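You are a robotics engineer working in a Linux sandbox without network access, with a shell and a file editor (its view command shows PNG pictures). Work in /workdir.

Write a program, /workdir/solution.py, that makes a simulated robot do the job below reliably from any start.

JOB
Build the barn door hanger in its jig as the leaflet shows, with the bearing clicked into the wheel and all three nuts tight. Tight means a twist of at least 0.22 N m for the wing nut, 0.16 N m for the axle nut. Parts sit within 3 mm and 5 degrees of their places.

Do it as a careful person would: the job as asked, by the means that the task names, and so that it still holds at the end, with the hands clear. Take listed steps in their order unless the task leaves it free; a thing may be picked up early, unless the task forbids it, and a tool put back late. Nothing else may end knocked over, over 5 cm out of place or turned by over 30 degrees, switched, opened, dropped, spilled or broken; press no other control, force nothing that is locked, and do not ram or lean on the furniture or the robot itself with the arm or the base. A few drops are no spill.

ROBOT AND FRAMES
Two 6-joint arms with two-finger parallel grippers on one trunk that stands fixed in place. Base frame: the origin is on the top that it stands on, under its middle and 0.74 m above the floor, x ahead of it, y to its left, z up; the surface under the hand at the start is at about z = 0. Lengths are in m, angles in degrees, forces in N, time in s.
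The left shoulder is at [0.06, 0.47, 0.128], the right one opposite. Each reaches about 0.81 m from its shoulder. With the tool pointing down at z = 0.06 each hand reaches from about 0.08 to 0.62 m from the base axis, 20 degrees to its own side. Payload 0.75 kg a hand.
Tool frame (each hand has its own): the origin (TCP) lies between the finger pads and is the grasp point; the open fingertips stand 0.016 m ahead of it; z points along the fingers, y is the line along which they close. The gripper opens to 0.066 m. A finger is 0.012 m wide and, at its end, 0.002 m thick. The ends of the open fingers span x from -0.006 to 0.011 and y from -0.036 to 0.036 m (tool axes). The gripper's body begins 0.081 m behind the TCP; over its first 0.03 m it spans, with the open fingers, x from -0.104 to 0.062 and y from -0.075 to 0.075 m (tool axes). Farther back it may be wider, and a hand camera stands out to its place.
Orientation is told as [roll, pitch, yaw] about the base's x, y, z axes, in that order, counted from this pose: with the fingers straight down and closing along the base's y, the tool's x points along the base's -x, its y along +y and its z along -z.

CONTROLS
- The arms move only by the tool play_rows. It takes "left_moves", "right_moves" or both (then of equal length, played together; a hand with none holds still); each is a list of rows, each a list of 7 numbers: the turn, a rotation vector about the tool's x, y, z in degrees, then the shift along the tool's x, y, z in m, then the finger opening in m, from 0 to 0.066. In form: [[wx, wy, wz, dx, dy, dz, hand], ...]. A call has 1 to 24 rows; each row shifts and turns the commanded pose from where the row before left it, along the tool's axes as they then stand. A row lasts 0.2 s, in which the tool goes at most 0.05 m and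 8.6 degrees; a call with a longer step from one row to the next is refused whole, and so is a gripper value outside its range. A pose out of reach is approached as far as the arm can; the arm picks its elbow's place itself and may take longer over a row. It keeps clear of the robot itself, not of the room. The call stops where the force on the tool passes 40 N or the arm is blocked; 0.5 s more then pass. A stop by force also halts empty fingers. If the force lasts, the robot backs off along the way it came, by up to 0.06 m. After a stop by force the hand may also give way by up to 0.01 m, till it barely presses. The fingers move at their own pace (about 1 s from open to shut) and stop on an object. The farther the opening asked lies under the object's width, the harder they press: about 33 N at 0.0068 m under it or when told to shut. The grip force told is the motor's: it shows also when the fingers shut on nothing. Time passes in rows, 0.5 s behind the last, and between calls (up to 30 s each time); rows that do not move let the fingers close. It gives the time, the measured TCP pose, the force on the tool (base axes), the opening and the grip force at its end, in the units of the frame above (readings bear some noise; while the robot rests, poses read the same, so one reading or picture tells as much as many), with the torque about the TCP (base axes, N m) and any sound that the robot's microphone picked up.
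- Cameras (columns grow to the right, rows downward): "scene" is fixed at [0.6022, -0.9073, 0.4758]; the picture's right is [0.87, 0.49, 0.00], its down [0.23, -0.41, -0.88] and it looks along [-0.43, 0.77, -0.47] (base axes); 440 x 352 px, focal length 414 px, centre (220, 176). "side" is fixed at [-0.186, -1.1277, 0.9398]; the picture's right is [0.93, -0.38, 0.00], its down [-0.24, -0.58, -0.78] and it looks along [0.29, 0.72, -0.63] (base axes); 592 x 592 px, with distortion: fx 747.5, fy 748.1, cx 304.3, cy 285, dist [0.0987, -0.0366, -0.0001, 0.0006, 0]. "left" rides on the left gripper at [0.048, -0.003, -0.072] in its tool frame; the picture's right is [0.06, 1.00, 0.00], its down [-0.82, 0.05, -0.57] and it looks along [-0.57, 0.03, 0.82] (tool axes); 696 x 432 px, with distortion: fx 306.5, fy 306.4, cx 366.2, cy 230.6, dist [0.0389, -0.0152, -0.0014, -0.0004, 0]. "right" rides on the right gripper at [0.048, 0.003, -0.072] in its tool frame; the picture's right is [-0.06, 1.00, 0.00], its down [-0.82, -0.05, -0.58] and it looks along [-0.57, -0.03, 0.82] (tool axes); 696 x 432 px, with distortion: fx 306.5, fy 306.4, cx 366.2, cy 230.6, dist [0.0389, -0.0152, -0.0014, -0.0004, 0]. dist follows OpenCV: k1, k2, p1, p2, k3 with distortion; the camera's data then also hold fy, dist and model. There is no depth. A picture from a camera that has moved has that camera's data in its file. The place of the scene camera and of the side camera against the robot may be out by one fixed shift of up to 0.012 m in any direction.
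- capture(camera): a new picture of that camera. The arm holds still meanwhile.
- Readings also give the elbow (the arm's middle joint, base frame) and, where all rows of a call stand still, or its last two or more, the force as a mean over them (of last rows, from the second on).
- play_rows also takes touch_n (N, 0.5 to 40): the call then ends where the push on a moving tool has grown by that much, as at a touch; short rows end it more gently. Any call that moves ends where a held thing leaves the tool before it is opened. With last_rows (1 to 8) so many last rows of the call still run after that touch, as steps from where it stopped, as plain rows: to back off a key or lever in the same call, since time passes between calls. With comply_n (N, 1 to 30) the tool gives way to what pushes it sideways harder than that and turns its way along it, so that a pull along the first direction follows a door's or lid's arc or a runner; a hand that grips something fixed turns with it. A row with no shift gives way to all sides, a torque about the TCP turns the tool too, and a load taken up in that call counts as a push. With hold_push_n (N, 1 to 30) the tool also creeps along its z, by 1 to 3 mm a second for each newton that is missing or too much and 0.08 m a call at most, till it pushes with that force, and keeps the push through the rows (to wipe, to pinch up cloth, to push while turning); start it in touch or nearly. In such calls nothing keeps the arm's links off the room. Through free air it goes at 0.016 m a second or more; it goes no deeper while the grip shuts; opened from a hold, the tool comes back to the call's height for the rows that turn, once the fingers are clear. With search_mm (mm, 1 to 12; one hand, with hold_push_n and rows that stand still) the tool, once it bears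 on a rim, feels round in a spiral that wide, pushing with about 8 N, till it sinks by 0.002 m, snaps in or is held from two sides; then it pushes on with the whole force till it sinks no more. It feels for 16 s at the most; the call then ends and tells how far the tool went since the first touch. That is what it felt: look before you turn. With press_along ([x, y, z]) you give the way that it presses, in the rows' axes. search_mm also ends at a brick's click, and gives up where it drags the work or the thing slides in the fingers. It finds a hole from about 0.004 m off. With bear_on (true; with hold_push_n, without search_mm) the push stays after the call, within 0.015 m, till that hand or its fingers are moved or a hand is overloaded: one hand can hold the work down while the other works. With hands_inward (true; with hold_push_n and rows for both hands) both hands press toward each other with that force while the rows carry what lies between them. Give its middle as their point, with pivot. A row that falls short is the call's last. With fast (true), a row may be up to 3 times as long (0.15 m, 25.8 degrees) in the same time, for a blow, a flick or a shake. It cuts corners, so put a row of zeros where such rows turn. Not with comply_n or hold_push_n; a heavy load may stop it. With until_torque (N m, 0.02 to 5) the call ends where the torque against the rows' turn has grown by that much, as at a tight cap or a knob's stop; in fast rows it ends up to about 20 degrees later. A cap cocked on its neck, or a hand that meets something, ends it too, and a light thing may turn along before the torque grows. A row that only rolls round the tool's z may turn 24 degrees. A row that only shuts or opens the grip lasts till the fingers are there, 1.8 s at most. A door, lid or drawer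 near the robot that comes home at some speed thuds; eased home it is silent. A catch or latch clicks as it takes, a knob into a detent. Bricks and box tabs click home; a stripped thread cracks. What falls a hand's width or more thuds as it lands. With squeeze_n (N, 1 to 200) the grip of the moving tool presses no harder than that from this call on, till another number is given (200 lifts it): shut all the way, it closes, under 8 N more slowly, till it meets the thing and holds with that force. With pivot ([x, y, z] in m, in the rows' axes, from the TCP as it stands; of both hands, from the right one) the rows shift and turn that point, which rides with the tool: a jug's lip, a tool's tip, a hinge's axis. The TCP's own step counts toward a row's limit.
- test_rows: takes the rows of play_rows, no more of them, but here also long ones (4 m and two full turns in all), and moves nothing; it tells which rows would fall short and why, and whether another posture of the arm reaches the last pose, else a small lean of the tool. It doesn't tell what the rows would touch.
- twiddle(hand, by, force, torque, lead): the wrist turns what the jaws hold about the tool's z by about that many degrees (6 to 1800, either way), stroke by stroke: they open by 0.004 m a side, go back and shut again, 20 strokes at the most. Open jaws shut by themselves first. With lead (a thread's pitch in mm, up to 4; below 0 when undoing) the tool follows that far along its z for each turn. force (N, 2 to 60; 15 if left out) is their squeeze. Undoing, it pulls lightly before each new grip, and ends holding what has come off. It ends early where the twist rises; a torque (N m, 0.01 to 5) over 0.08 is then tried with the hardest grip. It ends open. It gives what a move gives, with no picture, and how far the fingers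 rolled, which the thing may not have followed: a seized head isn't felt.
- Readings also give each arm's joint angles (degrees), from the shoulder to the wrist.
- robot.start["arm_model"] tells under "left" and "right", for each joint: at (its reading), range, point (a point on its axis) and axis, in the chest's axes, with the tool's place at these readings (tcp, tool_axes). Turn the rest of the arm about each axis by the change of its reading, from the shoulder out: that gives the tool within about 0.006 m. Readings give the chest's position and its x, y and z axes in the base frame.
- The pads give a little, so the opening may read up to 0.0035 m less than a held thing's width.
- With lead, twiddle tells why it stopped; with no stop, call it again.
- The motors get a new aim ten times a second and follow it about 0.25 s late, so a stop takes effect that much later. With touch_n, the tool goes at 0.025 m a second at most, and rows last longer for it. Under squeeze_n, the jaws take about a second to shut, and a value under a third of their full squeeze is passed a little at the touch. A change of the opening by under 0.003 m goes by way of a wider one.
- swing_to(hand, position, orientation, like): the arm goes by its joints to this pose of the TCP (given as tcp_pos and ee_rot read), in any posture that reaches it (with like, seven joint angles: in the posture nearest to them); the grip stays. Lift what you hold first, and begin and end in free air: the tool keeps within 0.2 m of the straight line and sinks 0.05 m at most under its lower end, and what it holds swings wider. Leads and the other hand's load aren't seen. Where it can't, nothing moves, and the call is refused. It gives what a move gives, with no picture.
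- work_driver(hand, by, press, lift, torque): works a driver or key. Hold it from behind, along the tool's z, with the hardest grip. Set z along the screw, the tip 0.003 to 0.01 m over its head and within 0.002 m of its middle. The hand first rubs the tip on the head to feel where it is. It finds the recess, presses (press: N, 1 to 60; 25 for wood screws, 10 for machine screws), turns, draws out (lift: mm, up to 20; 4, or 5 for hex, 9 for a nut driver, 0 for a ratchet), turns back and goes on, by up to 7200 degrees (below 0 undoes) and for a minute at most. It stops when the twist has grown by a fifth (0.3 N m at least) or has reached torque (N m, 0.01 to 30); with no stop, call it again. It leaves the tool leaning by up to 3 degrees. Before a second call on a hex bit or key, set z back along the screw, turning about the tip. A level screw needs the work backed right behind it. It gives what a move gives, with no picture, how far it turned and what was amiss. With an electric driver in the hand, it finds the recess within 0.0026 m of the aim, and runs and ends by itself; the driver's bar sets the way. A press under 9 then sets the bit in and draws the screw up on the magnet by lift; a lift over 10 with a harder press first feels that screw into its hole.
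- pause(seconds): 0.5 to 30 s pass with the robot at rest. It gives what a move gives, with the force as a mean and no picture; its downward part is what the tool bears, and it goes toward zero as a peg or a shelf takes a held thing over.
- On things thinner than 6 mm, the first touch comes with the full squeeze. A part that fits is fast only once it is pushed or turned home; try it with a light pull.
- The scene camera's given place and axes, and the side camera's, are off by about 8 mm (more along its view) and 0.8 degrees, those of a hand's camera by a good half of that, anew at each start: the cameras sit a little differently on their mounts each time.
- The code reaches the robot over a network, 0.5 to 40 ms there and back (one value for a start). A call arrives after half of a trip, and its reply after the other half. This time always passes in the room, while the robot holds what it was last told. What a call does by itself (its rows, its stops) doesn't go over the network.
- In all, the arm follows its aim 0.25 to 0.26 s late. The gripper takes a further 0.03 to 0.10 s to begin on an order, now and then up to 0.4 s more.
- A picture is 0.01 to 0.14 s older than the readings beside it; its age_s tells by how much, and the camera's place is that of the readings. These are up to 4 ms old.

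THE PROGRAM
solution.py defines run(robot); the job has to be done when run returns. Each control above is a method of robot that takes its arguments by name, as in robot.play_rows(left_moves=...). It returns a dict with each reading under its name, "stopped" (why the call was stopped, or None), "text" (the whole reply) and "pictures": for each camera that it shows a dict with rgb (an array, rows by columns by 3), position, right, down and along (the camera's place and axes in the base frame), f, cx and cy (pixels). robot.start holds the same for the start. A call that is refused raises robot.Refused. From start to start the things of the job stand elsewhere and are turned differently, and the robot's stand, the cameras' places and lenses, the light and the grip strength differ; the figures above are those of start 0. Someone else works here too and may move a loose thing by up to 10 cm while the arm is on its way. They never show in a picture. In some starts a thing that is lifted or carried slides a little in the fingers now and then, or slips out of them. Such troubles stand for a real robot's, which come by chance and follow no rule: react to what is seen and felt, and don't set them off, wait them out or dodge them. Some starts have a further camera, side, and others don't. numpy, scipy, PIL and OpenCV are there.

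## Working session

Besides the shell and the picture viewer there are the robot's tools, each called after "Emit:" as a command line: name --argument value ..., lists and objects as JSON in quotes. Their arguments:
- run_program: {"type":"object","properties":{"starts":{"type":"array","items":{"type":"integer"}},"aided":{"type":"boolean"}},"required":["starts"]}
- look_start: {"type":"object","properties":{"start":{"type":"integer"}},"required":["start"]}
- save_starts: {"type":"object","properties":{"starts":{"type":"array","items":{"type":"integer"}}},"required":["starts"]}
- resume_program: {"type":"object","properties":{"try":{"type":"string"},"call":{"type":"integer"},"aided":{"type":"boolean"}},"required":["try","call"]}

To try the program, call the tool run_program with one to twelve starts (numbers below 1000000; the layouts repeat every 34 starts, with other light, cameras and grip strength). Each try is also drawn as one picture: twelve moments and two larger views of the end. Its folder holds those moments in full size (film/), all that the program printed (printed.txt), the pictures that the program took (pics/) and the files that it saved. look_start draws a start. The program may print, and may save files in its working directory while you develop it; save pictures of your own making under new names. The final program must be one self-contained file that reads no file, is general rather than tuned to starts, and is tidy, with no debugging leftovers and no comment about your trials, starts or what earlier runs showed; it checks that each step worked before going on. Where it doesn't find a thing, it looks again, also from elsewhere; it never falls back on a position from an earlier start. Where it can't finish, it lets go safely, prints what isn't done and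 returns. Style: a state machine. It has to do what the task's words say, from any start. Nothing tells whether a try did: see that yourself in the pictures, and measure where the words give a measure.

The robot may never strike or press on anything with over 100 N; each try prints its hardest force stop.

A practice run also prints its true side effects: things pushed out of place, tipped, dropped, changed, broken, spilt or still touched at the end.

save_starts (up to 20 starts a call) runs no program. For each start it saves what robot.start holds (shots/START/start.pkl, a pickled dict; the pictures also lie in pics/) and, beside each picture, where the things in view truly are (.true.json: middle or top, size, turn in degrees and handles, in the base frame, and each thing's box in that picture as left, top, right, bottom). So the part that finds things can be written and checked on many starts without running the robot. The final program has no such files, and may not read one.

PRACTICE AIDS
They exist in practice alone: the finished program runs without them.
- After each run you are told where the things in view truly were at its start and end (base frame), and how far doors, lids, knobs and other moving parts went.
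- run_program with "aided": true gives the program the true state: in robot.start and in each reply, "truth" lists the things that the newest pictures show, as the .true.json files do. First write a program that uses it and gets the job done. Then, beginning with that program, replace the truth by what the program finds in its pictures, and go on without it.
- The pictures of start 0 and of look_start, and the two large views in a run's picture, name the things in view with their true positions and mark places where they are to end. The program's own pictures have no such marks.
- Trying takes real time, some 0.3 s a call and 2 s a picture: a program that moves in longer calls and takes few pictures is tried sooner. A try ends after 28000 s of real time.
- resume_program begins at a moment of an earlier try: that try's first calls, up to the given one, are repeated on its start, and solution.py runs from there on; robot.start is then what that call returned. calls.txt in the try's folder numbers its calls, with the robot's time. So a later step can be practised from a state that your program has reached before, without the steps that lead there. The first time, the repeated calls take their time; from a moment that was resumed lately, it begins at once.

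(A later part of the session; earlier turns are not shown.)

```bash
cd /workdir && cat src/30_things* src/40_finding*
```

```text
# ------------------------------------------------------------------ things

@dataclass(frozen=True)
class Stud:
    x: float
    radius: float
    top: float

    def tubes(self, above=0.0):
        """Its shank and its narrower end, with heights counted from a given one."""
        radius, top = self.radius / MM, (self.top - above) / MM
        return (-1, radius, -99, top - 2.7), (-1, radius - 0.95, top - 2.7, top)


# The jig's frame lies on the bench under the strap's middle, with x toward the axle.
STUDS = (Stud(-104.3 * MM, 4 * MM, 51 * MM), Stud(-24.3 * MM, 4 * MM, 51 * MM), Stud(107.3 * MM, 5 * MM, 65 * MM))
STRAP_TOP = 17 * MM
POCKET = (129.5 * MM, 20.65 * MM)
FRAME = (150.5 * MM, 39.87 * MM)
BOARD = (160.2 * MM, 49.85 * MM)
JIG_HALF = (185 * MM, 50 * MM)
RIDGE_TOP = 13 * MM
BLOCK_HALF = (20 * MM, 30 * MM)
JIG_EDGES = np.vstack([rectangle(*POCKET, 16.7 * MM, 1),
                       rectangle(*FRAME, 16.7 * MM, -1, 0.3),
                       rectangle(*BOARD, 12 * MM, -1, 0.7)])
STILE_HOLES = (-20 * MM, 60 * MM)
STILE_HALF = (115 * MM, 26.9 * MM)


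def rims(*circles):
    """Outline of circles round the z axis, each given as radius and height in millimetres."""
    return np.vstack([circle(r * MM, z * MM, count=int(24 + 1.5 * r)) for r, z in circles])


def unhidden(outline, eye, tubes):
    """The points of an outline that an eye sees past tubes (inner and outer radius, bottom, top, in millimetres)."""
    places = outline[:, :3]
    rays = (eye - places) / (eye[2] - places[:, 2:])
    probes = places[:, None] / MM + rays[:, None] * np.arange(0.25, 50, 0.5)[:, None]
    radius, z = norm(probes[..., :2], axis=-1), probes[..., 2]
    hidden = np.zeros(len(outline), bool)
    for inner, outer, bottom, top in tubes:
        hidden |= ((inner < radius) & (radius < outer) & (bottom < z) & (z < top)).any(1)
    return outline[~hidden]


def wing_edges():
    return np.vstack([line([end * 12.5 * MM, side * 1.5 * MM, 19.3 * MM],
                           [end * 18 * MM, side * 1.5 * MM, 19.3 * MM], 6, weight=0.5)
                      for end in (-1, 1) for side in (-1, 1)])


@dataclass(frozen=True, eq=False)
class Kind:
    """A sort of part. Its frame lies in the middle of its underside."""
    name: str
    radius: float
    height: float
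    width: float            # between the fingers
    tip: float              # height of the fingertips when they hold it
    ahead: float            # where its middle lies along the tool's x when it is held
    edges: np.ndarray
    tubes: tuple = ()

    @property
    def half(self):
        """Half the length and width of what it covers."""
        return STILE_HALF if self is STILE else (self.radius, self.width / 2)

    @property
    def face(self):
        """Height of the face round its hole."""
        return self.edges[0, 2]

    def balls(self, pose):
        """Centres and radii of balls that enclose the part."""
        length, width = self.half
        centres = lattice(span(length - width, width), [0], [self.height / 2])
        return np.c_[carry(pose, centres), np.full(len(centres), 1.3 * width)]

    def outline(self, view, pose, others=()):
        """The edges that a picture shows of the part at a pose, with other tubes on the same axis."""
        return unhidden(self.edges, carry(inv(pose), view.pose[:3, 3]), self.tubes + others)

    def solid(self):
        """Points whose hull encloses the part."""
        if self is STILE:
            return lattice(span(STILE_HALF[0], 11.5 * MM), [-STILE_HALF[1], STILE_HALF[1]], [0, self.height])
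        body = rims(*[(outer, z) for _, outer, *ends in self.tubes for z in ends])[:, :3]
        return np.vstack([body, lattice([-self.radius, self.radius], [-2 * MM, 2 * MM], [self.height / 2, self.height])])


STILE = Kind("door stile", 118 * MM, 19 * MM, 54 * MM, 4 * MM, 3 * MM,
             np.vstack([rectangle(*STILE_HALF, 19 * MM, weight=0.5)]
                       + [circle(4.85 * MM, 19 * MM, x, polarity=1) for x in STILE_HOLES]))
WING_NUT = Kind("wing nut", 19.5 * MM, 20 * MM, 15.5 * MM, 3 * MM, 1 * MM,
                np.vstack([rims((4.25, 10), (7.1, 10), (4.25, 0), (7.9, 0)), wing_edges()]), ((4.25, 7.1, 0, 10),))
SPACER = Kind("spacer", 9 * MM, 10 * MM, 18 * MM, 3 * MM, 3 * MM,
              rims((5.4, 10), (9.3, 10), (5.4, 0), (9.3, 0)), ((5.4, 9.3, 0, 10),))
WHEEL = Kind("roller wheel", 30 * MM, 16 * MM, 60 * MM, 2 * MM, 3 * MM,
             rims((15.6, 16), (29.6, 16), (29.6, 0), (5.7, 9), (5.7, 0)), ((5.7, 29.6, 0, 9), (15.6, 29.6, 9, 16)))
BEARING = Kind("ball bearing", 15 * MM, 9 * MM, 30 * MM, 4 * MM, 3 * MM,
               rims((5.65, 9), (7.25, 9), (13, 9), (15, 9), (5.65, 0), (15, 0)), ((5.65, 15, 0, 9),))
WASHER = Kind("washer", 11 * MM, 3 * MM, 22 * MM, -1.5 * MM, 3 * MM,
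              rims((5.7, 3), (11, 3), (5.7, 0), (11, 0)), ((5.7, 11, 0, 3),))
AXLE_NUT = Kind("axle nut", 14.7 * MM, 14 * MM, 29.5 * MM, 3 * MM, 1 * MM,
                rims((5.55, 14), (14.5, 14), (5.55, 0), (14.8, 0)), ((5.55, 14.5, 0, 14),))
KINDS = (STILE, WING_NUT, SPACER, WHEEL, BEARING, WASHER, AXLE_NUT)


@dataclass(eq=False)
class Part:
    """A part that lies loose."""
    kind: Kind
    pose: np.ndarray


@dataclass(frozen=True, eq=False)
class Step:
    """One part of the leaflet's order, and its place in the jig."""
    name: str
    kind: Kind
    studs: tuple
    x: float
    seat: float             # height of its underside in the end
    let_go: float           # height at which the fingers let go of it
    lead: float = 0.0       # of a nut's thread
    twist: float = 0.0      # N m with which a nut is tightened

    @property
    def top(self):
        return STUDS[self.studs[0]].top


STEPS = (Step("door stile", STILE, (0, 1), STUDS[0].x - STILE_HOLES[0], 17 * MM, 19 * MM),
         Step("outer wing nut", WING_NUT, (0,), STUDS[0].x, 36 * MM, 36 * MM, 1.25 * MM, 0.5),
         Step("inner wing nut", WING_NUT, (1,), STUDS[1].x, 36 * MM, 36 * MM, 1.25 * MM, 0.5),
         Step("spacer", SPACER, (2,), STUDS[2].x, 17 * MM, 20 * MM),
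         Step("roller wheel", WHEEL, (2,), STUDS[2].x, 27 * MM, 30 * MM),
         Step("ball bearing", BEARING, (2,), STUDS[2].x, 36 * MM, 41.5 * MM),
         Step("washer", WASHER, (2,), STUDS[2].x, 45 * MM, 49.5 * MM),
         Step("axle nut", AXLE_NUT, (2,), STUDS[2].x, 48.5 * MM, 48.5 * MM, 1.5 * MM, 0.22))
FEWEST_TURNS = 4.5          # a nut that stops sooner cannot be on its seat


def stud_outline(view, jig, stud, foot=STRAP_TOP):
    """A stud's top, foot and flanks as a picture shows them."""
    eye = carry(inv(jig @ shift(stud.x)), view.pose[:3, 3])
    (_, radius, _, shoulder), (_, end, _, top) = stud.tubes()
    far_rim = rims((radius, shoulder))
    far_rim = far_rim[far_rim[:, :2] @ eye[:2] < 0]
    circles = np.vstack([rims((end, top)), circle(stud.radius, foot, weight=0.3), far_rim])
    parts = [unhidden(circles, eye, stud.tubes())]
    for side in (-1, 1):
        angle = np.arctan2(eye[1], eye[0]) + side * np.arccos(min(stud.radius / norm(eye[:2]), 1))
        flank = stud.radius * np.array([np.cos(angle), np.sin(angle)])
        parts.append(line([*flank, shoulder * MM], [*flank, foot], 6))
    return np.vstack(parts) + stud.x * np.eye(8)[0]


def jig_outline(view, jig):
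    return np.vstack([JIG_EDGES] + [stud_outline(view, jig, stud) for stud in STUDS])


def align_jig(view, jig, search=50 * MM, turn=6 * DEG, step=2 * MM):
    """Score and rough pose of the empty jig in a picture: a dark strap in a pale frame."""
    x, y = np.meshgrid(span(BOARD[0], step), span(BOARD[1], step))
    pocket = np.float32((abs(x) < POCKET[0]) & (abs(y) < POCKET[1]))
    best = (-np.inf, jig)
    for angle in span(turn, step / POCKET[0]):
        turned = jig @ spin(angle)
        tint, shown = view.plan(turned @ shift(z=STRAP_TOP), BOARD[0] + search, BOARD[1] + search, step, tints(view))
        shade = np.clip(tint[..., 0], -0.6, 0.3)
        score = (cv2.matchTemplate(np.float32((-shade - 0.2) * shown), pocket, cv2.TM_CCORR)
                 + cv2.matchTemplate(np.float32((shade - 0.1) * shown), 1 - pocket, cv2.TM_CCORR))
        row, column = np.array(np.unravel_index(score.argmax(), score.shape)) - np.array(score.shape) // 2
        best = max(best, (score.max(), turned @ shift(column * step, row * step)), key=lambda pair: pair[0])
    return best[0] / pocket.size, best[1]


def fit_jig(view, jig):
    """Exact pose of the jig in a picture, from one that is right to a few millimetres."""
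    pocket = fit(view, JIG_EDGES[:104], jig, doubt(6, 8, 2.5, 1.5), (14, 11, 8, 6))
    outline = jig_outline(view, pocket.pose)
    sides = fit(view, outline, pocket.pose, doubt(6, 8, 3, 2), (7, 5, 3))
    shifts = lattice(span(15 * MM, 0.5 * MM), [0], [0])
    along = shifts[match(view, outline[abs(outline[:, 3]) < 0.9], sides.pose, shifts, 1.5).argmax()]
    return fit(view, outline, sides.pose @ make_pose(along), doubt(6, 8, 3, 2), (5, 3, 2, 2))


def finger_corners(opening, side):
    """Corners of a finger's silhouette in the tool's frame: inner edge, tip, outer edge."""
    corners = np.array([[-21.35, 5.5, -39.3], [-1.35, -0.05, 15.7], [8.58, -0.05, 15.7],
                        [8.58, 1.77, 15.7], [14.58, 15.0, -14.3]]) * MM
    return (corners + [0, opening / 2, 0]) * [1, side, 1]


def fit_mount(picture, mount, opening):
    """Where a hand's camera truly sits in the tool's frame, from how it sees the fingers."""
    edges = []
    for side in (1, -1):
        corners = finger_corners(opening, side)
        for a, b, count in ((1, 0, 22), (2, 1, 6), (4, 3, 18)):
            edges.append(line(*corners[[b, a][::side]], count, polarity=1))
    outline, view = np.vstack(edges), View(picture, mount)
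    shifts = lattice(span(12 * MM, 1.2 * MM), span(12 * MM, 1.2 * MM), span(20 * MM, 2 * MM)) @ mount[:3, :3].T
    start = make_pose(shifts[match(view, outline, np.eye(4), shifts, blur=3).argmax()])
    found = fit(view, outline, start, doubt(10, 10, 0.4, 0.4), (10, 6, 3, 2))
    return inv(found.pose) @ mount, found.support


def hide_fingers(view, tool, opening):
    for side in (1, -1):
        pixels = view.project(carry(tool, finger_corners(opening, side)))
        low = pixels[1] + 3 * (pixels[0] - pixels[1])
        view.hide(np.vstack([low, pixels[1:], pixels[4] + [side * 60, 8], pixels[4] + [side * 500, -10],
                             low + [side * 500, 0]]))


def wing_turn(view, pose, within=90 * DEG):
    return max((pose @ spin(angle) for angle in span(within, 2 * DEG)),
               key=lambda turned: match(view, wing_edges(), turned, np.zeros((1, 3)))[0])


def refine(view, kind, pose, search=6 * MM):
    """Exact pose of a part that lies level near the given pose."""
    size = view.pixel_size(pose[:3, 3])
    for reach, step in ((search, max(size, search / 14)), (3 * size, size / 2)):
        shifts = lattice(span(reach, step), span(reach, step), [0])
        turns = [pose @ spin(a) for a in (span(4 * DEG, 0.5 * DEG) if kind is STILE else [0])]
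        outline = kind.outline(view, pose)
        scores = np.array([match(view, outline, turned, shifts, max(0.8, 0.7 * step / size)) for turned in turns])
        turn, best = np.unravel_index(scores.argmax(), scores.shape)
        pose = turns[turn] @ make_pose(shifts[best])
        if kind is WING_NUT:
            pose = wing_turn(view, pose)
    return fit(view, kind.outline(view, pose), pose, doubt(3, 1, 0.1, 3 if kind in (STILE, WING_NUT) else 0.01), (2, 2))


def refine_held(view, kind, tool, hold):
    """Exact pose of a part between the fingers, where it may have slid."""
    pose = tool @ hold
    shifts = lattice(span(5 * MM, 0.2 * MM), span(1 * MM, 0.2 * MM), [0]) @ hold[:3, :3] * [1, 1, 0]
    pose = pose @ make_pose(shifts[match(view, kind.outline(view, pose), pose, shifts).argmax()])
    if kind is WING_NUT:
        pose = wing_turn(view, pose, 30 * DEG)
    return fit(view, kind.outline(view, pose), pose, doubt(3, 0.1, 0.01, 5 if kind in (STILE, WING_NUT) else 0.01), (2, 2))
# ---------------------------------------------------------- finding things

def bench_colour(views):
    """The commonest colour between an arm and the middle of the bench, as it would be without overexposure."""
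    between = shift(0.2, views[0].arm.shoulder[1] / 2)
    plans = [view.plan(between, 0.15, 0.2, 5 * MM, view.smooth(1.5)) for view in views]
    colours = np.vstack([colour[shown] for colour, shown in plans]) + 1
    red, _, blue = np.median(colours, 0)
    dimmer = colours[(0.75 * red < colours[:, 0]) & (colours[:, 0] < min(red, 247))]
    return np.float32(np.median(dimmer / dimmer[:, 2:], 0) * blue)


def unclipped(colour, bench):
    """A picture with the overexposed channels of bench and of white things restored."""
    blue = colour[..., 2:]
    guess = np.where(blue > 249, 1.25 * bench.mean(), (blue < 1.12 * bench[2]) * blue * bench / bench[2])
    return np.where(colour > 249, np.maximum(colour, guess), colour)


def tints(view):
    """Lightness, redness and blueness of each pixel against the bench round it."""
    if view.tints is None:
        ratio = np.log(unclipped(view.smooth(0.5), view.arm.bench) + 4) - np.log(view.arm.bench + 4)
        tint = np.dstack([ratio.mean(-1), ratio[..., 0] - ratio[..., 1], ratio[..., 2] - ratio[..., 1]])
        bare = np.float32((abs(tint) < [0.6, 0.05, 0.08]).all(-1) & (tint[..., 0] < 0.3) & (view.free > 0))
        total, count = (cv2.blur(cv2.blur(layer, (91, 91)), (61, 61)) for layer in (tint * bare[..., None], bare))
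        view.tints = tint - total / (count[..., None] + 0.03)
    return view.tints


def colour_test(*ranges):
    """A test of how well tints keep to ranges of lightness, redness and blueness, from 0 to 1."""
    low, high = np.float32(ranges).T
    softness = np.float32([0.1, 0.025, 0.04])
    return lambda tint: np.exp(-np.square((tint - np.clip(tint, low, high)) / softness).sum(-1))


def either(*tests):
    return lambda tint: np.max([test(tint) for test in tests], 0)


def other_than(*tests):
    return lambda tint: 1 - either(*tests)(tint)


ANY = (-9, 9)
BENCH = colour_test((-0.35, 0.3), (-0.04, 0.04), (-0.06, 0.06))
HOLE = colour_test((-9, -0.6), ANY, ANY)
SHADE = colour_test((-9, -0.12), ANY, ANY)
PALE = colour_test((0.14, 9), (-0.3, 0.02), ANY)
STEEL = colour_test((-0.35, 9), (-0.25, -0.06), (0.14, 0.4))
RIM = colour_test((-0.1, 9), (-0.25, 0.05), (0.05, 0.4))
WHITE = colour_test((0.12, 9), (-0.25, -0.06), (0.12, 0.4))
BLACK = colour_test((-2, -0.2), (-0.22, -0.06), (0.14, 0.4))
ORANGE = colour_test((-0.5, 0.5), (0.1, 0.9), (-0.6, 0.1))
BRASS = colour_test((-0.9, 0.6), (-0.2, 0.11), (-0.5, -0.15))
WALNUT = colour_test((-0.8, 0.05), (0.06, 0.2), (-0.03, 0.09))


@dataclass(frozen=True)
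class Look:
    """How a part looks from above: rings (from and to in millimetres, colour), and the likeness it must reach."""
    kind: Kind
    par: float
    rings: tuple

    def likeness(self, tint, shown, step, turn=0.0):
        """For each cell of a plan, how well the rings fit round it. The stile's are rectangles."""
        length, scores = STILE_HALF[0] - STILE_HALF[1] if self.kind is STILE else 0, 1.0
        for inner, outer, test in self.rings:
            cells = np.stack(np.meshgrid(*[span(length + 1.4 * outer * MM, step)] * 2), -1) @ rot_z(turn)[:2, :2]
            radius = ((abs(cells) - [length, 0]).max(-1) if length else norm(cells, axis=-1)) / MM
            ring = np.float32((inner <= radius) & (radius <= outer))
            hits, seen = (cv2.filter2D(np.float32(layer), -1, ring / ring.sum(), borderType=cv2.BORDER_CONSTANT)
                          for layer in (test(tint) * shown, shown))
            scores = scores * np.maximum(hits, 0) / np.maximum(seen, 0.95 if length else 0.6)
        return scores


STILE_LOOK = Look(STILE, 0.45, ((0, 24, WALNUT), (34, 44, other_than(WALNUT))))
LOOKS = (Look(WING_NUT, 0.45, ((0, 3, HOLE), (5, 7, STEEL), (8.5, 10.5, SHADE), (11, 15, other_than(STEEL, BLACK)))),
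         Look(SPACER, 0.7, ((0, 3.5, SHADE), (6.3, 8.6, WHITE), (11.5, 17, other_than(STEEL)))),
         Look(WHEEL, 0.72, ((8, 15, BLACK), (17, 28, BLACK), (33, 38, other_than(BLACK)))),
         Look(BEARING, 0.5, ((0, 3.5, SHADE), (8.7, 11.5, ORANGE), (13.2, 14.8, RIM))),
         Look(WASHER, 0.55, ((0, 4, other_than(STEEL, HOLE)), (7, 10, STEEL), (13, 17, other_than(STEEL)))),
         Look(WASHER, 0.55, ((0, 18, other_than(SHADE)), (7, 10, STEEL), (13, 20, PALE), (38, 44, other_than(PALE)))),
         Look(AXLE_NUT, 0.65, ((0, 3.5, HOLE), (7, 13, either(BRASS, PALE)), (17, 22, other_than(BRASS, PALE)))))


def bare_bench(view, pose, half, step):
    tint, shown = view.plan(pose, half, half, step, tints(view))
    return shown & (BENCH(tint) > 0.5)


def find_jig(views):
    """The picture that shows the jig best, and the jig's rough pose in it, either way round."""
    found = [(*align_jig(view, levelled(view.pose, 0), 0.4, 90 * DEG, 7 * MM), view) for view in views]
    score, jig, view = max(found, key=lambda entry: entry[0])
    return view, align_jig(view, jig)[1]


def right_way_round(view, jig):
    """The jig's pose or its half turn, whichever has its studs where the picture shows them."""
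    def score(pose):
        studs = np.vstack([stud_outline(view, pose, stud) for stud in STUDS])
        return match(view, studs, pose, lattice(span(3 * MM, 0.5 * MM), span(2 * MM, 0.5 * MM), [0])).max()

    return max(jig, jig @ spin(np.pi), key=score)


def block_turn(view, pose):
    """The washer's pose turned so that its x runs along the ridge of the block under it."""
    outline = np.vstack([rectangle(20 * MM, 7 * MM, 0), rectangle(*BLOCK_HALF, -9 * MM)])
    shifts = lattice(span(2 * MM, 1 * MM), span(2 * MM, 1 * MM), [0])
    return max((pose @ spin(angle) for angle in span(90 * DEG, 2 * DEG)),
               key=lambda turned: match(view, outline, turned, shifts, 1.2).max())


def peaks(scores, par, middle, step):
    """Score and place of each local best in a plan's scores that reaches par."""
    cells = np.argwhere((scores >= cv2.dilate(scores, np.ones((15, 15)))) & (scores >= par))
    return [(scores[row, column], carry(middle, np.r_[column - scores.shape[1] // 2, row - scores.shape[0] // 2, 0] * step))
            for row, column in cells]


def hole_contrast(view, stile):
    """How much darker than the wood round it the paler of a stile's holes is, of those in view."""
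    contrasts = []
    for x in STILE_HOLES:
        hole, wood = (view.project(carry(stile, circle(radius * MM, STILE.height, x)[:, :3])) for radius in (2, 8))
        if view.shows(wood).all():
            contrasts.append(lookup(tints(view), wood)[:, 0].mean() - lookup(tints(view), hole)[:, 0].mean())
    return min(contrasts, default=0)


def stile_sightings(views, room):
    """Long patches of its colour, pieced together from all pictures, that have the stile's holes."""
    middle, step = shift(z=STILE.height), 6 * MM
    tint, shown = map(np.array, zip(*[view.plan(middle, MAP_HALF, MAP_HALF, step, tints(view)) for view in views]))
    likeliest = np.argmax((WALNUT(tint) + 1) * shown, 0)
    plan = [layers[(likeliest, *np.indices(likeliest.shape))] for layers in (tint, shown)]
    patches = [(score, shift(*point[:2]) @ spin(turn)) for turn in np.arange(0, np.pi, 5 * DEG)
               for score, point in peaks(STILE_LOOK.likeness(*plan, step, turn), STILE_LOOK.par, middle, step)]
    sightings = []
    for score, rough in sorted(patches, key=lambda patch: -patch[0])[:4]:
        view = max(views, key=lambda one: one.shows(one.project(carry(rough, STILE.edges[:, :3]))).mean()
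                   - 100 * one.pixel_size(rough[:3, 3]))
        rough = room.resting_place(view, (rough @ middle)[:3, 3], STILE) @ spin(yaw_of(rough))
        for turn in (0, np.pi):
            pose = refine(view, STILE, rough @ spin(turn), 14 * MM).pose
            if hole_contrast(view, pose) > 0.25:
                sightings.append((score + hole_contrast(view, pose), view, Part(STILE, levelled(pose, rough[2, 3]))))
    return sightings


def round_sightings(view, room, kinds):
    """Parts other than the stile that a picture seems to show on the jig or amid bare bench."""
    middle, step, sightings = levelled(view.pose, 10 * MM), 1.5 * MM, []
    plan = view.plan(middle, 0.55, 0.4, step, tints(view))
    for look in (look for look in LOOKS if look.kind in kinds):
        for score, point in peaks(look.likeness(*plan, step), look.par, middle, step):
            pose = room.resting_place(view, point, look.kind)
            tint, shown = view.plan(make_pose(point), 0.05, 0.05, 5 * MM, tints(view))
            on_jig = room.surface(pose[:3, 3]) > 0
            if on_jig or BENCH(tint)[shown].mean() > 0.3:
                sightings.append((score - 100 * view.pixel_size(point) - 0.15 * on_jig, view, Part(look.kind, pose)))
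    return sightings


def turned_as_seen(view, part):
    """A part's pose with the turn that a picture shows, where that matters to the grasp."""
    if part.kind is WING_NUT:
        return wing_turn(view, part.pose)
    return block_turn(view, part.pose) if part.pose[2, 3] == RIDGE_TOP else part.pose


def find_parts(views, room, kinds):
    """The likeliest loose parts within reach, as many of each kind as are listed."""
    sightings = stile_sightings(views, room) if STILE in kinds else []
    for view in views:
        sightings += round_sightings(view, room, kinds)
    parts = []
    for _, view, part in sorted(sightings, key=lambda sighting: -sighting[0]):
        wanted = sum(other.kind is part.kind for other in parts) < kinds.count(part.kind)
        taken = parts + [other for other in room.phantoms if other.kind is part.kind]
        if (wanted and all(apart(part.pose, other.pose) > 15 * MM for other in taken)
                and any(0.1 < arm.polar(part.pose @ FINGERS_DOWN)[1] < 0.75 for arm in room.arms)):
            parts.append(Part(part.kind, turned_as_seen(view, part)))
    return parts


def find_close(view, part):
    """Exact pose of a part in a close picture; None unless it lies near where it was."""
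    kind, z = part.kind, part.pose[2, 3]
    if kind is STILE:
        found = refine(view, kind, part.pose, 16 * MM)
        return levelled(found.pose, z) if found.support > 0.2 and hole_contrast(view, found.pose) > 0.35 else None
    middle, step = part.pose @ shift(z=kind.face), 0.7 * MM
    plan = view.plan(middle, 70 * MM, 70 * MM, step, tints(view))
    seen = [peak for look in LOOKS if look.kind is kind
            for peak in peaks(look.likeness(*plan, step), 0.85 * look.par, middle, step)
            if norm(peak[1] - middle[:3, 3]) < 25 * MM]
    if not seen:
        return None
    point = max(seen, key=lambda peak: peak[0])[1]
    heights = (RIDGE_TOP, 0) if kind is WASHER and z in (RIDGE_TOP, 0) else (z,)
    fits = {z: refine(view, kind, shift(*view.behind(point, z + kind.face)[:2], z) @ spin(yaw_of(part.pose))) for z in heights}
    z = max(fits, key=lambda height: fits[height].support)
    if fits[z].support < 0.2:
        return None
    pose = levelled(fits[z].pose, z)
    return block_turn(view, pose) if z == RIDGE_TOP else pose


def hide_mounted(view, jig, mounted):
    for done in mounted:
        view.hide_solid(carry(jig @ shift(done.x, 0, done.seat), done.kind.solid()))


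def sight_studs(view, jig, step, mounted):
    """The jig's pose in a close picture, made to fit a step's studs above all; None if they don't show."""
    free = view.free.copy()
    hide_mounted(view, jig, mounted)
    edges = fit(view, JIG_EDGES, jig, doubt(2, 1, 0.3, 0.3), (7, 5, 3, 2))
    view.free = free
    foot = max([STRAP_TOP] + [done.seat + done.kind.face for done in mounted if step.studs[0] in done.studs])
    outline = np.vstack([stud_outline(view, edges.pose, STUDS[i], foot) for i in step.studs])
    shifts = lattice(span(2.4 * MM, 0.2 * MM), span(2.4 * MM, 0.2 * MM), [0])
    scores = match(view, outline, edges.pose, shifts) * (1 - (norm(shifts, axis=1) / (6 * MM))**2)
    studs = fit(view, outline, edges.pose @ make_pose(shifts[scores.argmax()]), doubt(1, 0.05, 0.01, 0.01), (2, 2))
    return studs.pose if studs.support > 0.35 else edges.pose if edges.support > 0.4 else None


def find_on_stud(view, jig, step):
    """A step's part on its studs, at whatever height, or None."""
    kind, seat = step.kind, jig @ shift(step.x, 0, step.seat)
    play = span(0.6 * MM, 0.3 * MM)
    shifts, best = lattice(play, play, span(2 * MM, 0.5 * MM)), (-1, None, None)
    for height in np.arange(0, step.top - step.seat, 4 * MM):
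        pose = seat @ shift(z=height)
        outline = kind.outline(view, pose, STUDS[step.studs[0]].tubes(step.seat + height))
        scores = match(view, outline, pose, shifts)
        best = max(best, (scores.max(), outline, pose @ make_pose(shifts[scores.argmax()])), key=lambda entry: entry[0])
    _, outline, pose = best
    found = fit(view, outline, wing_turn(view, pose) if kind is WING_NUT else pose,
                doubt(0.3, 1, 0.01, 3 if kind is WING_NUT else 0.3), (2, 2))
    return found if found.support > 0.33 else None
```

```bash
cd /workdir && cat src/50_arm* src/60_room*
```

```text
# -------------------------------------------------------------------- arms

class Trouble(Exception):
    """A step did not go as planned."""


OPEN = 0.066


class Arm:
    """One arm with its camera. Poses are true ones: the readings with the joints' errors taken out."""

    ERROR_DOUBT = np.r_[np.array([1.5, 1, 1, 3, 2, 2, 0.4, 0.4]) * DEG, 1.5 * MM]

    def __init__(self, robot, side):
        self.robot, self.side = robot, side
        self.inward = 1 if side == "right" else -1
        self.shoulder = np.array(robot.start["arm_model"][side]["point"][1]) + robot.start["chest position"]
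        self.errors = np.zeros(9)
        self.mount = None
        self.grip = OPEN
        self.slack = np.zeros(6)
        self.heard = ""
        self.bench = None
        self.read(robot.start)
        self.aim = self.told

    def read(self, reply):
        self.reply = {key: value for key, value in reply.items() if key != "pictures"}
        turn = Rotation.from_euler("xyz", self.reading("ee_rot"), degrees=True).as_matrix()
        self.told = make_pose(self.reading("tcp_pos"), turn) @ FINGERS_DOWN
        self.joints = inverse(self.shoulder, self.told)

    def reading(self, name):
        return np.array(self.reply[f"{self.side}_{name}"], float)

    @property
    def opening(self):
        return float(self.reading("opening"))

    @property
    def push(self):
        return self.reading("contact_force")[2]

    @property
    def pose(self):
        return self.true_pose(self.joints, self.errors)

    @staticmethod
    def joint_errors(joints, errors):
        """Fixed offsets of the six joints, and the sag of shoulder and elbow."""
        forearm = np.sin(joints[1] + joints[2])
        return errors[:6] + [0, errors[6] * (0.7 * np.sin(joints[1] + 0.2) + 0.5 * forearm), errors[7] * forearm, 0, 0, 0]

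    def true_pose(self, joints, errors):
        return shift(z=errors[8]) @ forward(self.shoulder, joints + self.joint_errors(joints, errors))

    def joints_for(self, pose):
        joints = inverse(self.shoulder, shift(z=-self.errors[8]) @ pose)
        return joints - self.joint_errors(joints - self.errors[:6], self.errors)

    def stretch(self, pose):
        """Distance of the wrist from the shoulder."""
        return norm(pose[:3, 3] - pose[:3, 2] * HAND - self.shoulder)

    def heading(self, pose):
        offset = pose[:2, 3] - self.shoulder[:2]
        return np.arctan2(offset[1], offset[0])

    def polar(self, pose):
        """A tool pose as heading and radius about the shoulder, height, roll, and lean about two axes."""
        local = spin(-self.heading(pose)) @ shift(*-self.shoulder[:2]) @ pose @ FINGERS_DOWN
        lean = np.cross([0, 0, 1], local[:3, 2]) / np.sinc(lean_of(local) / np.pi)
        roll = -yaw_of(from_step([0, 0, 0, *-lean]) @ local)
        return np.array([self.heading(pose), local[0, 3], local[2, 3], roll, *lean[:2]])

    def from_polar(self, heading, radius, z, roll=0.0, lean_x=0.0, lean_y=0.0):
        return (shift(*self.shoulder[:2]) @ spin(heading) @ from_step([radius, 0, z, lean_x, lean_y, 0])
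                @ spin(-roll) @ FINGERS_DOWN)

    def friction_band(self, joints):
        """How far each joint's aim must lead before the joint moves."""
        reach = norm(forward(self.shoulder, joints)[:2, 3] - self.shoulder[:2])
        return np.array([0.2, 0.05 + 1.25 * reach, 0.4, 0.15, 0.08, 0.15]) * DEG

    def rows(self, poses):
        rows = []
        for before, after in zip(poses, poses[1:]):
            step = to_step(inv(before) @ after)
            if norm(step[:3]) > 0.049 or norm(step[3:]) > 8.5 * DEG:
                rows += self.rows([before, before @ from_step(step / 2), after])
            else:
                rows.append([*(step[3:] / DEG), *step[:3], self.grip])
        return rows

    def allows(self, poses):
        """Asks the robot whether the arm gets through these poses without meeting the robot itself."""
        some = [poses[i] for i in np.unique(np.linspace(0, len(poses) - 1, 22).round().astype(int))]
        aims = [self.aim] + [forward(self.shoulder, self.joints_for(pose)) for pose in some]
        steps = [to_step(inv(before) @ after) for before, after in zip(aims, aims[1:])]
        rows = np.array([[*(step[3:] / DEG), *step[:3], self.grip] for step in steps]).tolist()
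        return "every row is in reach" in self.robot.test_rows(**{f"{self.side}_moves": rows})["text"]

    def play(self, rows, **options):
        """Plays rows; returns why they were stopped, if they were."""
        for first in range(0, len(rows), 24):
            some = np.array(rows[first:first + 24], float)
            self.read(self.robot.play_rows(**{f"{self.side}_moves": some.tolist()}, **options))
            self.heard += str(self.reply.get("heard") or "")
            for row in some:
                self.aim = self.aim @ from_step([*row[3:6], *row[:3] * DEG])
            if self.reply["stopped"] or "hold_push_n" in options:
                self.aim, self.slack = self.told, np.zeros(6)
                return self.reply["stopped"]
        return None

    def play_through(self, rows, **options):
        stopped = self.play(rows, **options)
        if stopped:
            raise Trouble(stopped)

    def shift_row(self, change=(0, 0, 0)):
        """A row that shifts the aim by a vector given in the base's axes."""
        return [0, 0, 0, *(self.pose[:3, :3].T @ change), self.grip]

    def follow(self, poses, pace=0.04):
        """Moves through poses, each joint's aim leading by its friction. Short moves keep any further lead."""
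        way = [self.joints] + [self.joints_for(pose) for pose in poses]
        further = wrap(inverse(self.shoulder, self.aim) - self.joints - self.slack) * (len(poses) < 5)
        aims, lead = [self.aim], self.slack
        for before, after in zip(way, way[1:]):
            lead = np.where(abs(after - before) > 0.04 * DEG, np.sign(after - before) * self.friction_band(after), lead)
            step = to_step(inv(forward(self.shoulder, before)) @ forward(self.shoulder, after))
            turn = max(norm(step[3:]), abs(after - before).max() / 2)
            count = int(max(norm(step[:3]) / pace, turn / (7.8 * DEG))) + 1
            aims += [forward(self.shoulder, joints + lead + further)
                     for joints in np.linspace(before, after, count + 1)[1:]]
        self.play_through(self.rows(aims))
        band, last = self.friction_band(self.joints), self.joints - way[-2]
        rest = np.clip(lead + way[-1] - self.joints, -band, band)
        self.slack = np.where(abs(last) > 0.15 * DEG, np.sign(last) * band, rest)

    def move(self, pose, pace=0.03):
        """Moves the tool in a straight line."""
        start = self.pose
        step = to_step(inv(start) @ pose)
        count = int(max(norm(step[:3]) / 0.03, norm(step[3:]) / (15 * DEG))) + 1
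        self.follow([start @ from_step(step * k / count) for k in range(1, count + 1)], pace)

    def rise(self, height, pace=0.02):
        if height > 1 * MM:
            self.move(shift(z=height) @ self.pose, pace)

    def nudge(self, change):
        """Shifts the tool a little without turning its aim, allowing for the slack of each joint."""
        start, band = self.joints, self.friction_band(self.joints)
        slope = np.array([to_step(inv(self.told) @ forward(self.shoulder, start + d))
                          for d in np.eye(6) * 1e-6]).T / 1e-6
        per_shift = inv(slope)[:, :3]
        wanted = self.pose[:3, :3].T @ change
        aim = wanted.copy()
        for _ in range(40):
            lead = self.slack + per_shift @ aim
            aim += 0.5 * (wanted - slope[:3] @ (lead - np.clip(lead, -band, band)))
        aim = wanted + np.clip(aim - wanted, -14 * MM, 14 * MM)
        self.play_through([[0, 0, 0, *aim, self.grip]])
        self.slack = np.clip(self.slack + per_shift @ aim - (self.joints - start), -band, band)

    def sink(self, place, stride=8 * MM, gently=0.0, load=5, steer=2 * MM):
        """Goes on down to a place in ever smaller steps, steering sideways; False if something bears it first."""
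        free = self.push
        for count in range(40):
            miss = place - self.pose[:3, 3]
            if miss[2] > -0.6 * MM:
                return True
            drop = np.clip(-0.5 * (miss[2] + gently), 1.2 * MM, stride)
            self.nudge(np.r_[np.clip(0.75 * miss[:2], -steer, steer), -drop])
            if count < 2 and (place - self.pose[:3, 3] - miss)[2] > 0.75 * drop:
                free = max(free, self.push)
            if self.push > max(free, 3) + load:
                return False
        return False

    def ease(self, distance=2.5 * MM):
        """Takes the push off by raising the aim; the joints' friction keeps the tool where it is."""
        self.play_through([self.shift_row([0, 0, distance])])

        self.grip = float(np.clip(opening, 0, OPEN))
        self.play([self.shift_row()] * 2)

    def holds(self, kind):
        return self.grip == 0 and -4 * MM < self.opening - kind.width < 3 * MM

    def look(self):
        """A picture of this hand's camera, taken at rest, with the fingers masked."""
        self.play([self.shift_row()])
        picture = self.robot.capture(camera=self.side)["pictures"][self.side]
        view = View(picture, self.pose @ self.mount)
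        view.arm, view.joints = self, self.joints
        hide_fingers(view, self.pose, self.opening)
        return view

    def correct(self, view):
        """Gives an earlier picture the camera pose that the newest calibration makes of it."""
        view.pose = self.true_pose(view.joints, self.errors) @ self.mount


class Calibration:
    """Finds the jig's pose and both arms' joint errors from all sightings of the jig."""

    def __init__(self, arms, jig):
        self.arms, self.jig, self.sightings = arms, jig, []

    def add(self, view, found):
        """Notes a fit of the jig in a picture."""
        noise = np.diag(doubt(0.5, 0.5, 0.12, 0.12)**2)
        spread = inv(found.information + np.diag(doubt(100, 100, 30, 30)**-2)) + noise
        if not self.sightings:
            self.jig = levelled(found.pose, 0)
        seen = view.arm.mount @ inv(view.pose) @ found.pose
        self.sightings.append((view.arm, view.joints, seen, np.linalg.cholesky(inv(spread)).T))

    def solve(self):
        def unpack(values):
            errors = {arm: values[3 + 9 * i:12 + 9 * i] for i, arm in enumerate(self.arms)}
            return shift(*values[:2]) @ spin(values[2]), errors

        def misses(values):
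            jig, errors = unpack(values)
            return np.array([scale @ to_step(inv(arm.true_pose(joints, errors[arm]) @ seen) @ jig)
                             for arm, joints, seen, scale in self.sightings])

        values = np.concatenate([self.jig[:2, 3], [yaw_of(self.jig)]] + [arm.errors for arm in self.arms])
        prior = np.r_[0, 0, 0, np.tile(Arm.ERROR_DOUBT**-2, len(self.arms))]
        error = misses(values)
        slope = np.array([(misses(values + d) - error).ravel() for d in np.eye(len(values)) * 1e-6]).T / 1e-6
        for tolerance in (1e6, 100, 10, 4, 4):
            weight = np.repeat(1 / (1 + (error**2).mean(1) / tolerance), 6)
            values = values - np.linalg.solve(slope.T @ (slope * weight[:, None]) + np.diag(prior),
                                              slope.T @ (weight * error.ravel()) + prior * values)
            error = misses(values)
        self.jig, errors = unpack(values)
        for arm in self.arms:
            arm.errors = errors[arm]
        return np.sqrt((error**2).mean(1))
# ------------------------------------------------- the room and ways in it

POLE = np.array([[0.005, 0, 0.03], [-0.17, 0, 0.5]])
HAND_BALLS = np.array([[0, 0, -0.04, 0.04], [0, 0.04, -0.1, 0.037], [0, -0.04, -0.1, 0.037], [0.03, 0, -0.095, 0.033],
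                       [-0.093, 0, -0.12, 0.035], [0, 0, -0.17, 0.04], [0, 0, -0.22, 0.04]])
NO_LOAD = np.zeros((0, 4))
KNUCKLES = np.array([[0, 0.019, -0.038], [0, -0.019, -0.038]])
LONGEST_STRETCH = 0.596
TALL = 0.28                 # nothing on the bench stands higher
HOVER = 40 * MM
RELAY_COST = 4
MAP_HALF, MAP_STEP = 0.9, 0.01


class Room:
    """What is known of the bench: the jig, the loose parts, and where something tall may stand."""

    def __init__(self, arms):
        self.arms = arms
        self.jig = None
        self.parts = []
        self.phantoms = []      # where a close look has found no such part
        self.mounted = []       # the steps that are done
        self.bare = self.open = None

    def chart(self, views):
        """Maps the distance to anything that is not bare bench, and to any large patch of that."""
        def distances(blocked):
            outside, inside = (cv2.distanceTransform(np.uint8(mask), cv2.DIST_L2, 5) for mask in (~blocked, blocked))
            return (outside - inside) * MAP_STEP

        covered = ~np.any([bare_bench(view, np.eye(4), MAP_HALF, MAP_STEP) for view in views], 0)
        x, y = np.meshgrid(span(MAP_HALF, MAP_STEP), span(MAP_HALF, MAP_STEP))
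        cells = np.stack([x, y, 0 * x], -1)
        known = (gap_to_box(self.jig, JIG_HALF, cells) < 0.03) | (norm(cells, axis=-1) < 0.1)
        for arm in self.arms:
            known |= norm((cells - arm.shoulder)[..., :2], axis=-1) < 0.14
        disc = cv2.getStructuringElement(cv2.MORPH_ELLIPSE, (9, 9))
        self.bare = distances(covered)
        self.open = distances(cv2.morphologyEx(np.uint8(covered & ~known), cv2.MORPH_OPEN, disc) > 0)

    @staticmethod
    def read_map(chart, points):
        return lookup(chart, (points[:, :2] + MAP_HALF) / MAP_STEP)

    def risk(self, pose, load=NO_LOAD):
        """How near a hand at this pose and its load come to the pole, the arms' feet, tall things and the bench."""
        balls = np.vstack([HAND_BALLS, load])
        centres, radii, knuckles = carry(pose, balls[:, :3]), balls[:, 3], carry(pose, KNUCKLES)
        pole = gap_to_rod(*POLE, centres) - np.interp(centres[:, 2], [0.06, 0.14], [0.05, 0.028]) - radii
        tall = np.maximum(self.read_map(self.open, centres), centres[:, 2] - TALL) - radii
        low = centres[:, 2] - radii - 0.05 * (gap_to_box(self.jig, JIG_HALF, centres) < 0.02)
        gaps = [pole - 0.03, np.maximum(tall, -0.05) / 2, low[1:len(HAND_BALLS)] - 0.035]
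        for arm in self.arms:
            gaps.append(gap_to_rod(arm.shoulder * [1, 1, 0], arm.shoulder, centres) - 0.06 - radii)
            gaps.append(2.5 * (norm((knuckles - arm.shoulder)[:, :2], axis=1) + 0.41 * knuckles[:, 2] - 0.171))
        return np.square(np.minimum(np.concatenate(gaps), 0) / 0.015).sum()

    def gaps(self, points, skip=None):
        """Level distance of points from the jig and the loose parts."""
        boxes = [(self.jig, BOARD), (self.jig, (JIG_HALF[0], 12 * MM))]
        boxes += [(self.jig @ shift(step.x), STILE_HALF) for step in self.mounted[:1]]
        boxes += [(part.pose, BLOCK_HALF if part.kind is WASHER else part.kind.half)
                  for part in self.parts if part is not skip]
        return np.min([gap_to_box(pose, half, points) for pose, half in boxes], 0)

    def under_stile(self, part):
        """Whether the mounted stile would overhang a part or leave the fingers no room beside it."""
        points = carry(part.pose, part.kind.solid())
        return part.kind is not STILE and gap_to_box(self.jig @ shift(STEPS[0].x), STILE_HALF, points).min() < 15 * MM

    def surface(self, point):
        """Height of what a loose part would lie on."""
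        layers = [(self.jig, BOARD, 12 * MM), (self.jig, FRAME, STRAP_TOP)]
        layers += [(self.jig @ shift(step.x), STILE_HALF, step.seat + STILE.height) for step in self.mounted[:1]]
        return max([0] + [z for pose, half, z in layers if gap_to_box(pose, half, point) < 0])

    def resting_place(self, view, point, kind):
        """Pose of a part whose face is seen in line with a point."""
        for z in (STRAP_TOP + STILE.height, STRAP_TOP, 12 * MM, RIDGE_TOP if kind is WASHER else 0):
            place = view.behind(point, z + kind.face)
            if self.surface(place) > z - 0.5 * MM:
                break
        return shift(*place[:2], z)

    def headroom(self, point, radius):
        """The height at which a thing of that radius passes over all that lies round a point."""
        gap = gap_to_box(self.jig, (0.115, 0), point) - radius
        return np.interp(gap, [0.04, 0.09], [80 * MM, 42 * MM])

    def route(self, arm, goal, load=NO_LOAD, hang=FINGERTIP, radius=0.05):
        """The safest poses that lead round the shoulder to a goal, for a tool with something hanging under it."""
        start, end = arm.polar(arm.pose), arm.polar(goal)
        ways = [self.way(arm, [start, end], hang, radius)]
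        for swerve, via in ((0, 0.36), (0, 0.27), (0.25, 0.6), (-0.25, 0.6), (0.45, 0.6), (-0.45, 0.6)):
            corners = [np.r_[corner[0] + swerve, np.clip(corner[1], 0.22, via), corner[2:]] for corner in (start, end)]
            ways.append(self.way(arm, [start, *corners, end], hang, radius))
        return min(ways, key=lambda way: max(self.risk(pose, load) for pose in way) + 0.01 * len(way)) + [goal]

    def way(self, arm, corners, hang, radius):
        scales = np.array([0.08, 0.038, 0.038, 7.5 * DEG, 6 * DEG, 6 * DEG])
        legs = [np.linspace(a, b, int((abs(b - a) / scales).max()) + 1, endpoint=False)
                for a, b in zip(corners, corners[1:])]
        poses = []
        for polar in np.vstack(legs + [corners[-1]]):
            polar[2] = max(polar[2], hang + self.headroom(arm.from_polar(*polar)[:3, 3], radius))
            while arm.stretch(arm.from_polar(*polar)) > LONGEST_STRETCH:
                polar[1] -= 2 * MM
            poses.append(arm.from_polar(*polar))
        return poses


@dataclass
class Option:
    """A tool pose for some purpose, and how awkward it is."""
    cost: float
    arm: Arm
    pose: np.ndarray
    stroke: float = 0.0         # how far the wrist may roll from it
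    outlook: np.ndarray = None  # a pose beside it from which to look


def ranked(options):
    return sorted(options, key=lambda option: option.cost)


def awkwardness(room, arm, pose, load=NO_LOAD):
    """Infinite beyond the arm's reach; else it grows near obstacles, at full stretch and with the wrist's roll."""
    joints, stretch = arm.joints_for(pose), arm.stretch(pose)
    if stretch > LONGEST_STRETCH or (joints < JOINT_LOW).any() or (joints > JOINT_HIGH).any():
        return np.inf
    return room.risk(pose, load) + (max(stretch - 0.57, 0) / 0.026)**2 + 0.08 * abs(joints[5])


def viewpoints(room, arm, target, distance, yaw):
    """Tool poses from which the hand's camera sees a point, as near to a distance and yaw as can be."""
    sight = np.array([-np.sin(17 * DEG), 0, np.cos(17 * DEG)])
    heading = arm.heading(make_pose(target))
    options = []
    for lean, turn, farther in product(np.arange(5) * 12 * DEG, span(180 * DEG, 30 * DEG), (0, 0.05, 0.12, 0.2)):
        pose = (make_pose(target) @ spin(heading) @ pitch(-lean) @ spin(yaw + turn - heading) @ FINGERS_DOWN
                @ make_pose(-arm.mount[:3, 3] - (distance + farther) * sight))
        if pose[2, 3] > 0.095:
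            options.append(Option(awkwardness(room, arm, pose) + lean + abs(turn) + 6 * farther, arm, pose))
    return ranked(option for option in options if option.cost < 12)


def grasp_pose(part, turn, lean):
    """The tool round a part, turned against it and leaning about the line along which the fingers close."""
    kind = part.kind
    return (part.pose @ shift(z=kind.tip + 3 * MM * abs(np.sin(lean))) @ spin(turn) @ FINGERS_DOWN @ pitch(lean)
            @ shift(-kind.ahead, 0, -FINGERTIP))


def approach_opening(kind):
    return min(OPEN, kind.width + 16 * MM)


def grasps(room, arm, part):
    kind = part.kind
    turns = np.arange(0, TURN, np.pi if kind in (STILE, WING_NUT) else 15 * DEG)
    reach = approach_opening(kind) / 2
    fingers = lattice([-5 * MM, 11 * MM], [-reach - 8 * MM, -reach, reach, reach + 8 * MM], [FINGERTIP])

    def option(turn, lean):
        pose = grasp_pose(part, turn, lean)
        cost = max(awkwardness(room, arm, pose), awkwardness(room, arm, pose @ shift(z=-HOVER)))
        if cost == np.inf:
            return Option(cost, arm, pose)
        crowding = np.clip(5 * MM - room.gaps(carry(pose, fingers), part), 0, 15 * MM).sum() / (8 * MM)
        askew = 3 * abs(wrap(turn, np.pi)) if part.pose[2, 3] == RIDGE_TOP else 0
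        return Option(cost + crowding + askew + 5 * abs(lean), arm, pose)

    return ranked(best for lean in span(40 * DEG, 10 * DEG)
                  for best in ranked(option(turn, lean) for turn in turns)[:2] if best.cost < np.inf)


def outlook(room, arm, tool, kind, hold):
    """From a tool pose that has the held part on its studs, one from which the camera sees past the part."""
    asides = [(-kind.width / 2 - 7 * MM, 0, 0), (-kind.width / 2 - 2 * MM, 0, 0.5)]
    if kind is STILE:
        along = carry(hold, [STILE_HOLES[0], 0, 0])[0] - 20 * MM
        asides = [(along, -60 * MM, 0), (along, 60 * MM, 0.1), (0, -60 * MM, 0.5), (0, 60 * MM, 0.6)]
    options = []
    for x, y, cost in asides:
        pose = shift(*tool[:2, :2] @ [x, y], 20 * MM) @ tool
        options.append(Option(cost + awkwardness(room, arm, pose, kind.balls(hold)), arm, pose))
    return ranked(options)[0]


def mounts(room, arm, step, hold):
    """Tool poses that bring a held part over its studs; for a nut, each is the outset of a stroke."""
    place = room.jig @ shift(step.x, 0, step.top)
    if step.lead and lean_of(hold) > 4 * DEG:
        return []
    if step.kind is STILE:
        poses = [place @ inv(hold)]
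    else:
        straight = arm.polar(place @ inv(hold))[3]
        poses = [place @ spin(straight - roll) @ inv(hold) for roll in span(160 * DEG, 10 * DEG)]
    costs = [awkwardness(room, arm, shift(z=12 * MM) @ pose) for pose in poses]
    strokes = {WING_NUT: [22], AXLE_NUT: [30, 24, 18, 12, 6]}.get(step.kind, [0])
    options = []
    for i, pose in enumerate(poses):
        if costs[i] < np.inf:
            look = outlook(room, arm, pose, step.kind, hold)
            options += [Option(max(look.cost, *costs[i:i + count + 1]) + 0.04 * (strokes[0] - count), arm, pose,
                               count * 10 * DEG, look.pose) for count in strokes if i + count < len(poses)]
    return ranked(option for option in options if option.cost < 12)


def picks(room, step, part):
    """Grasps of a part, each with the cost of mounting it or else of setting it down on the way."""
    options = []
    for arm in room.arms:
        for grasp in grasps(room, arm, part)[:10]:
            onward = mounts(room, arm, step, inv(grasp.pose) @ part.pose)
            options.append(Option(grasp.cost + min([RELAY_COST] + [o.cost for o in onward[:1]]), arm, grasp.pose))
    return ranked(options)


def relays(room, arm, step, hold):
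    """Tool poses that set a held part down on bare bench where it can be taken up well for its step."""
    kind, held = step.kind, arm.pose @ hold
    place = room.jig @ shift(step.x)
    taker = min(room.arms, key=lambda one: one.stretch(place @ FINGERS_DOWN))
    outline = lattice(span(kind.half[0], kind.half[0] / 4), span(kind.half[1], kind.half[1]), [0])
    options = []
    for x, y in lattice(span(0.6, 0.03), span(0.6, 0.03)):
        radius = norm([x, y] - taker.shoulder[:2])
        if not 0.2 < radius < 0.555 or norm([x, y] - arm.shoulder[:2]) > 0.7:
            continue
        for yaw in np.arange(12) * 30 * DEG:
            spot = shift(x, y) @ spin(yaw)
            points = carry(spot, outline)
            gap = min(room.gaps(points).min(), room.read_map(room.bare, points).min() + 0.01)
            if gap > 0.02 and (kind is STILE or gap_to_box(room.jig @ shift(STEPS[0].x), STILE_HALF, points).min() > 0.04):
                taking = min(awkwardness(room, taker, grasp_pose(Part(kind, spot), turn, 0)) for turn in (0, np.pi))
                cost = (awkwardness(room, arm, shift(z=HOVER) @ spot @ inv(hold), kind.balls(hold)) + taking
                        + 0.03 / gap + 2 * apart(spot, held))
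                options.append(Option(cost, arm, spot @ inv(hold)))
    best = ranked(option for option in options if option.cost < np.inf)[:12]
    for option in best:
        option.cost += min([20] + [pick.cost for pick in picks(room, step, Part(kind, option.pose @ hold))])
    return ranked(best)
```

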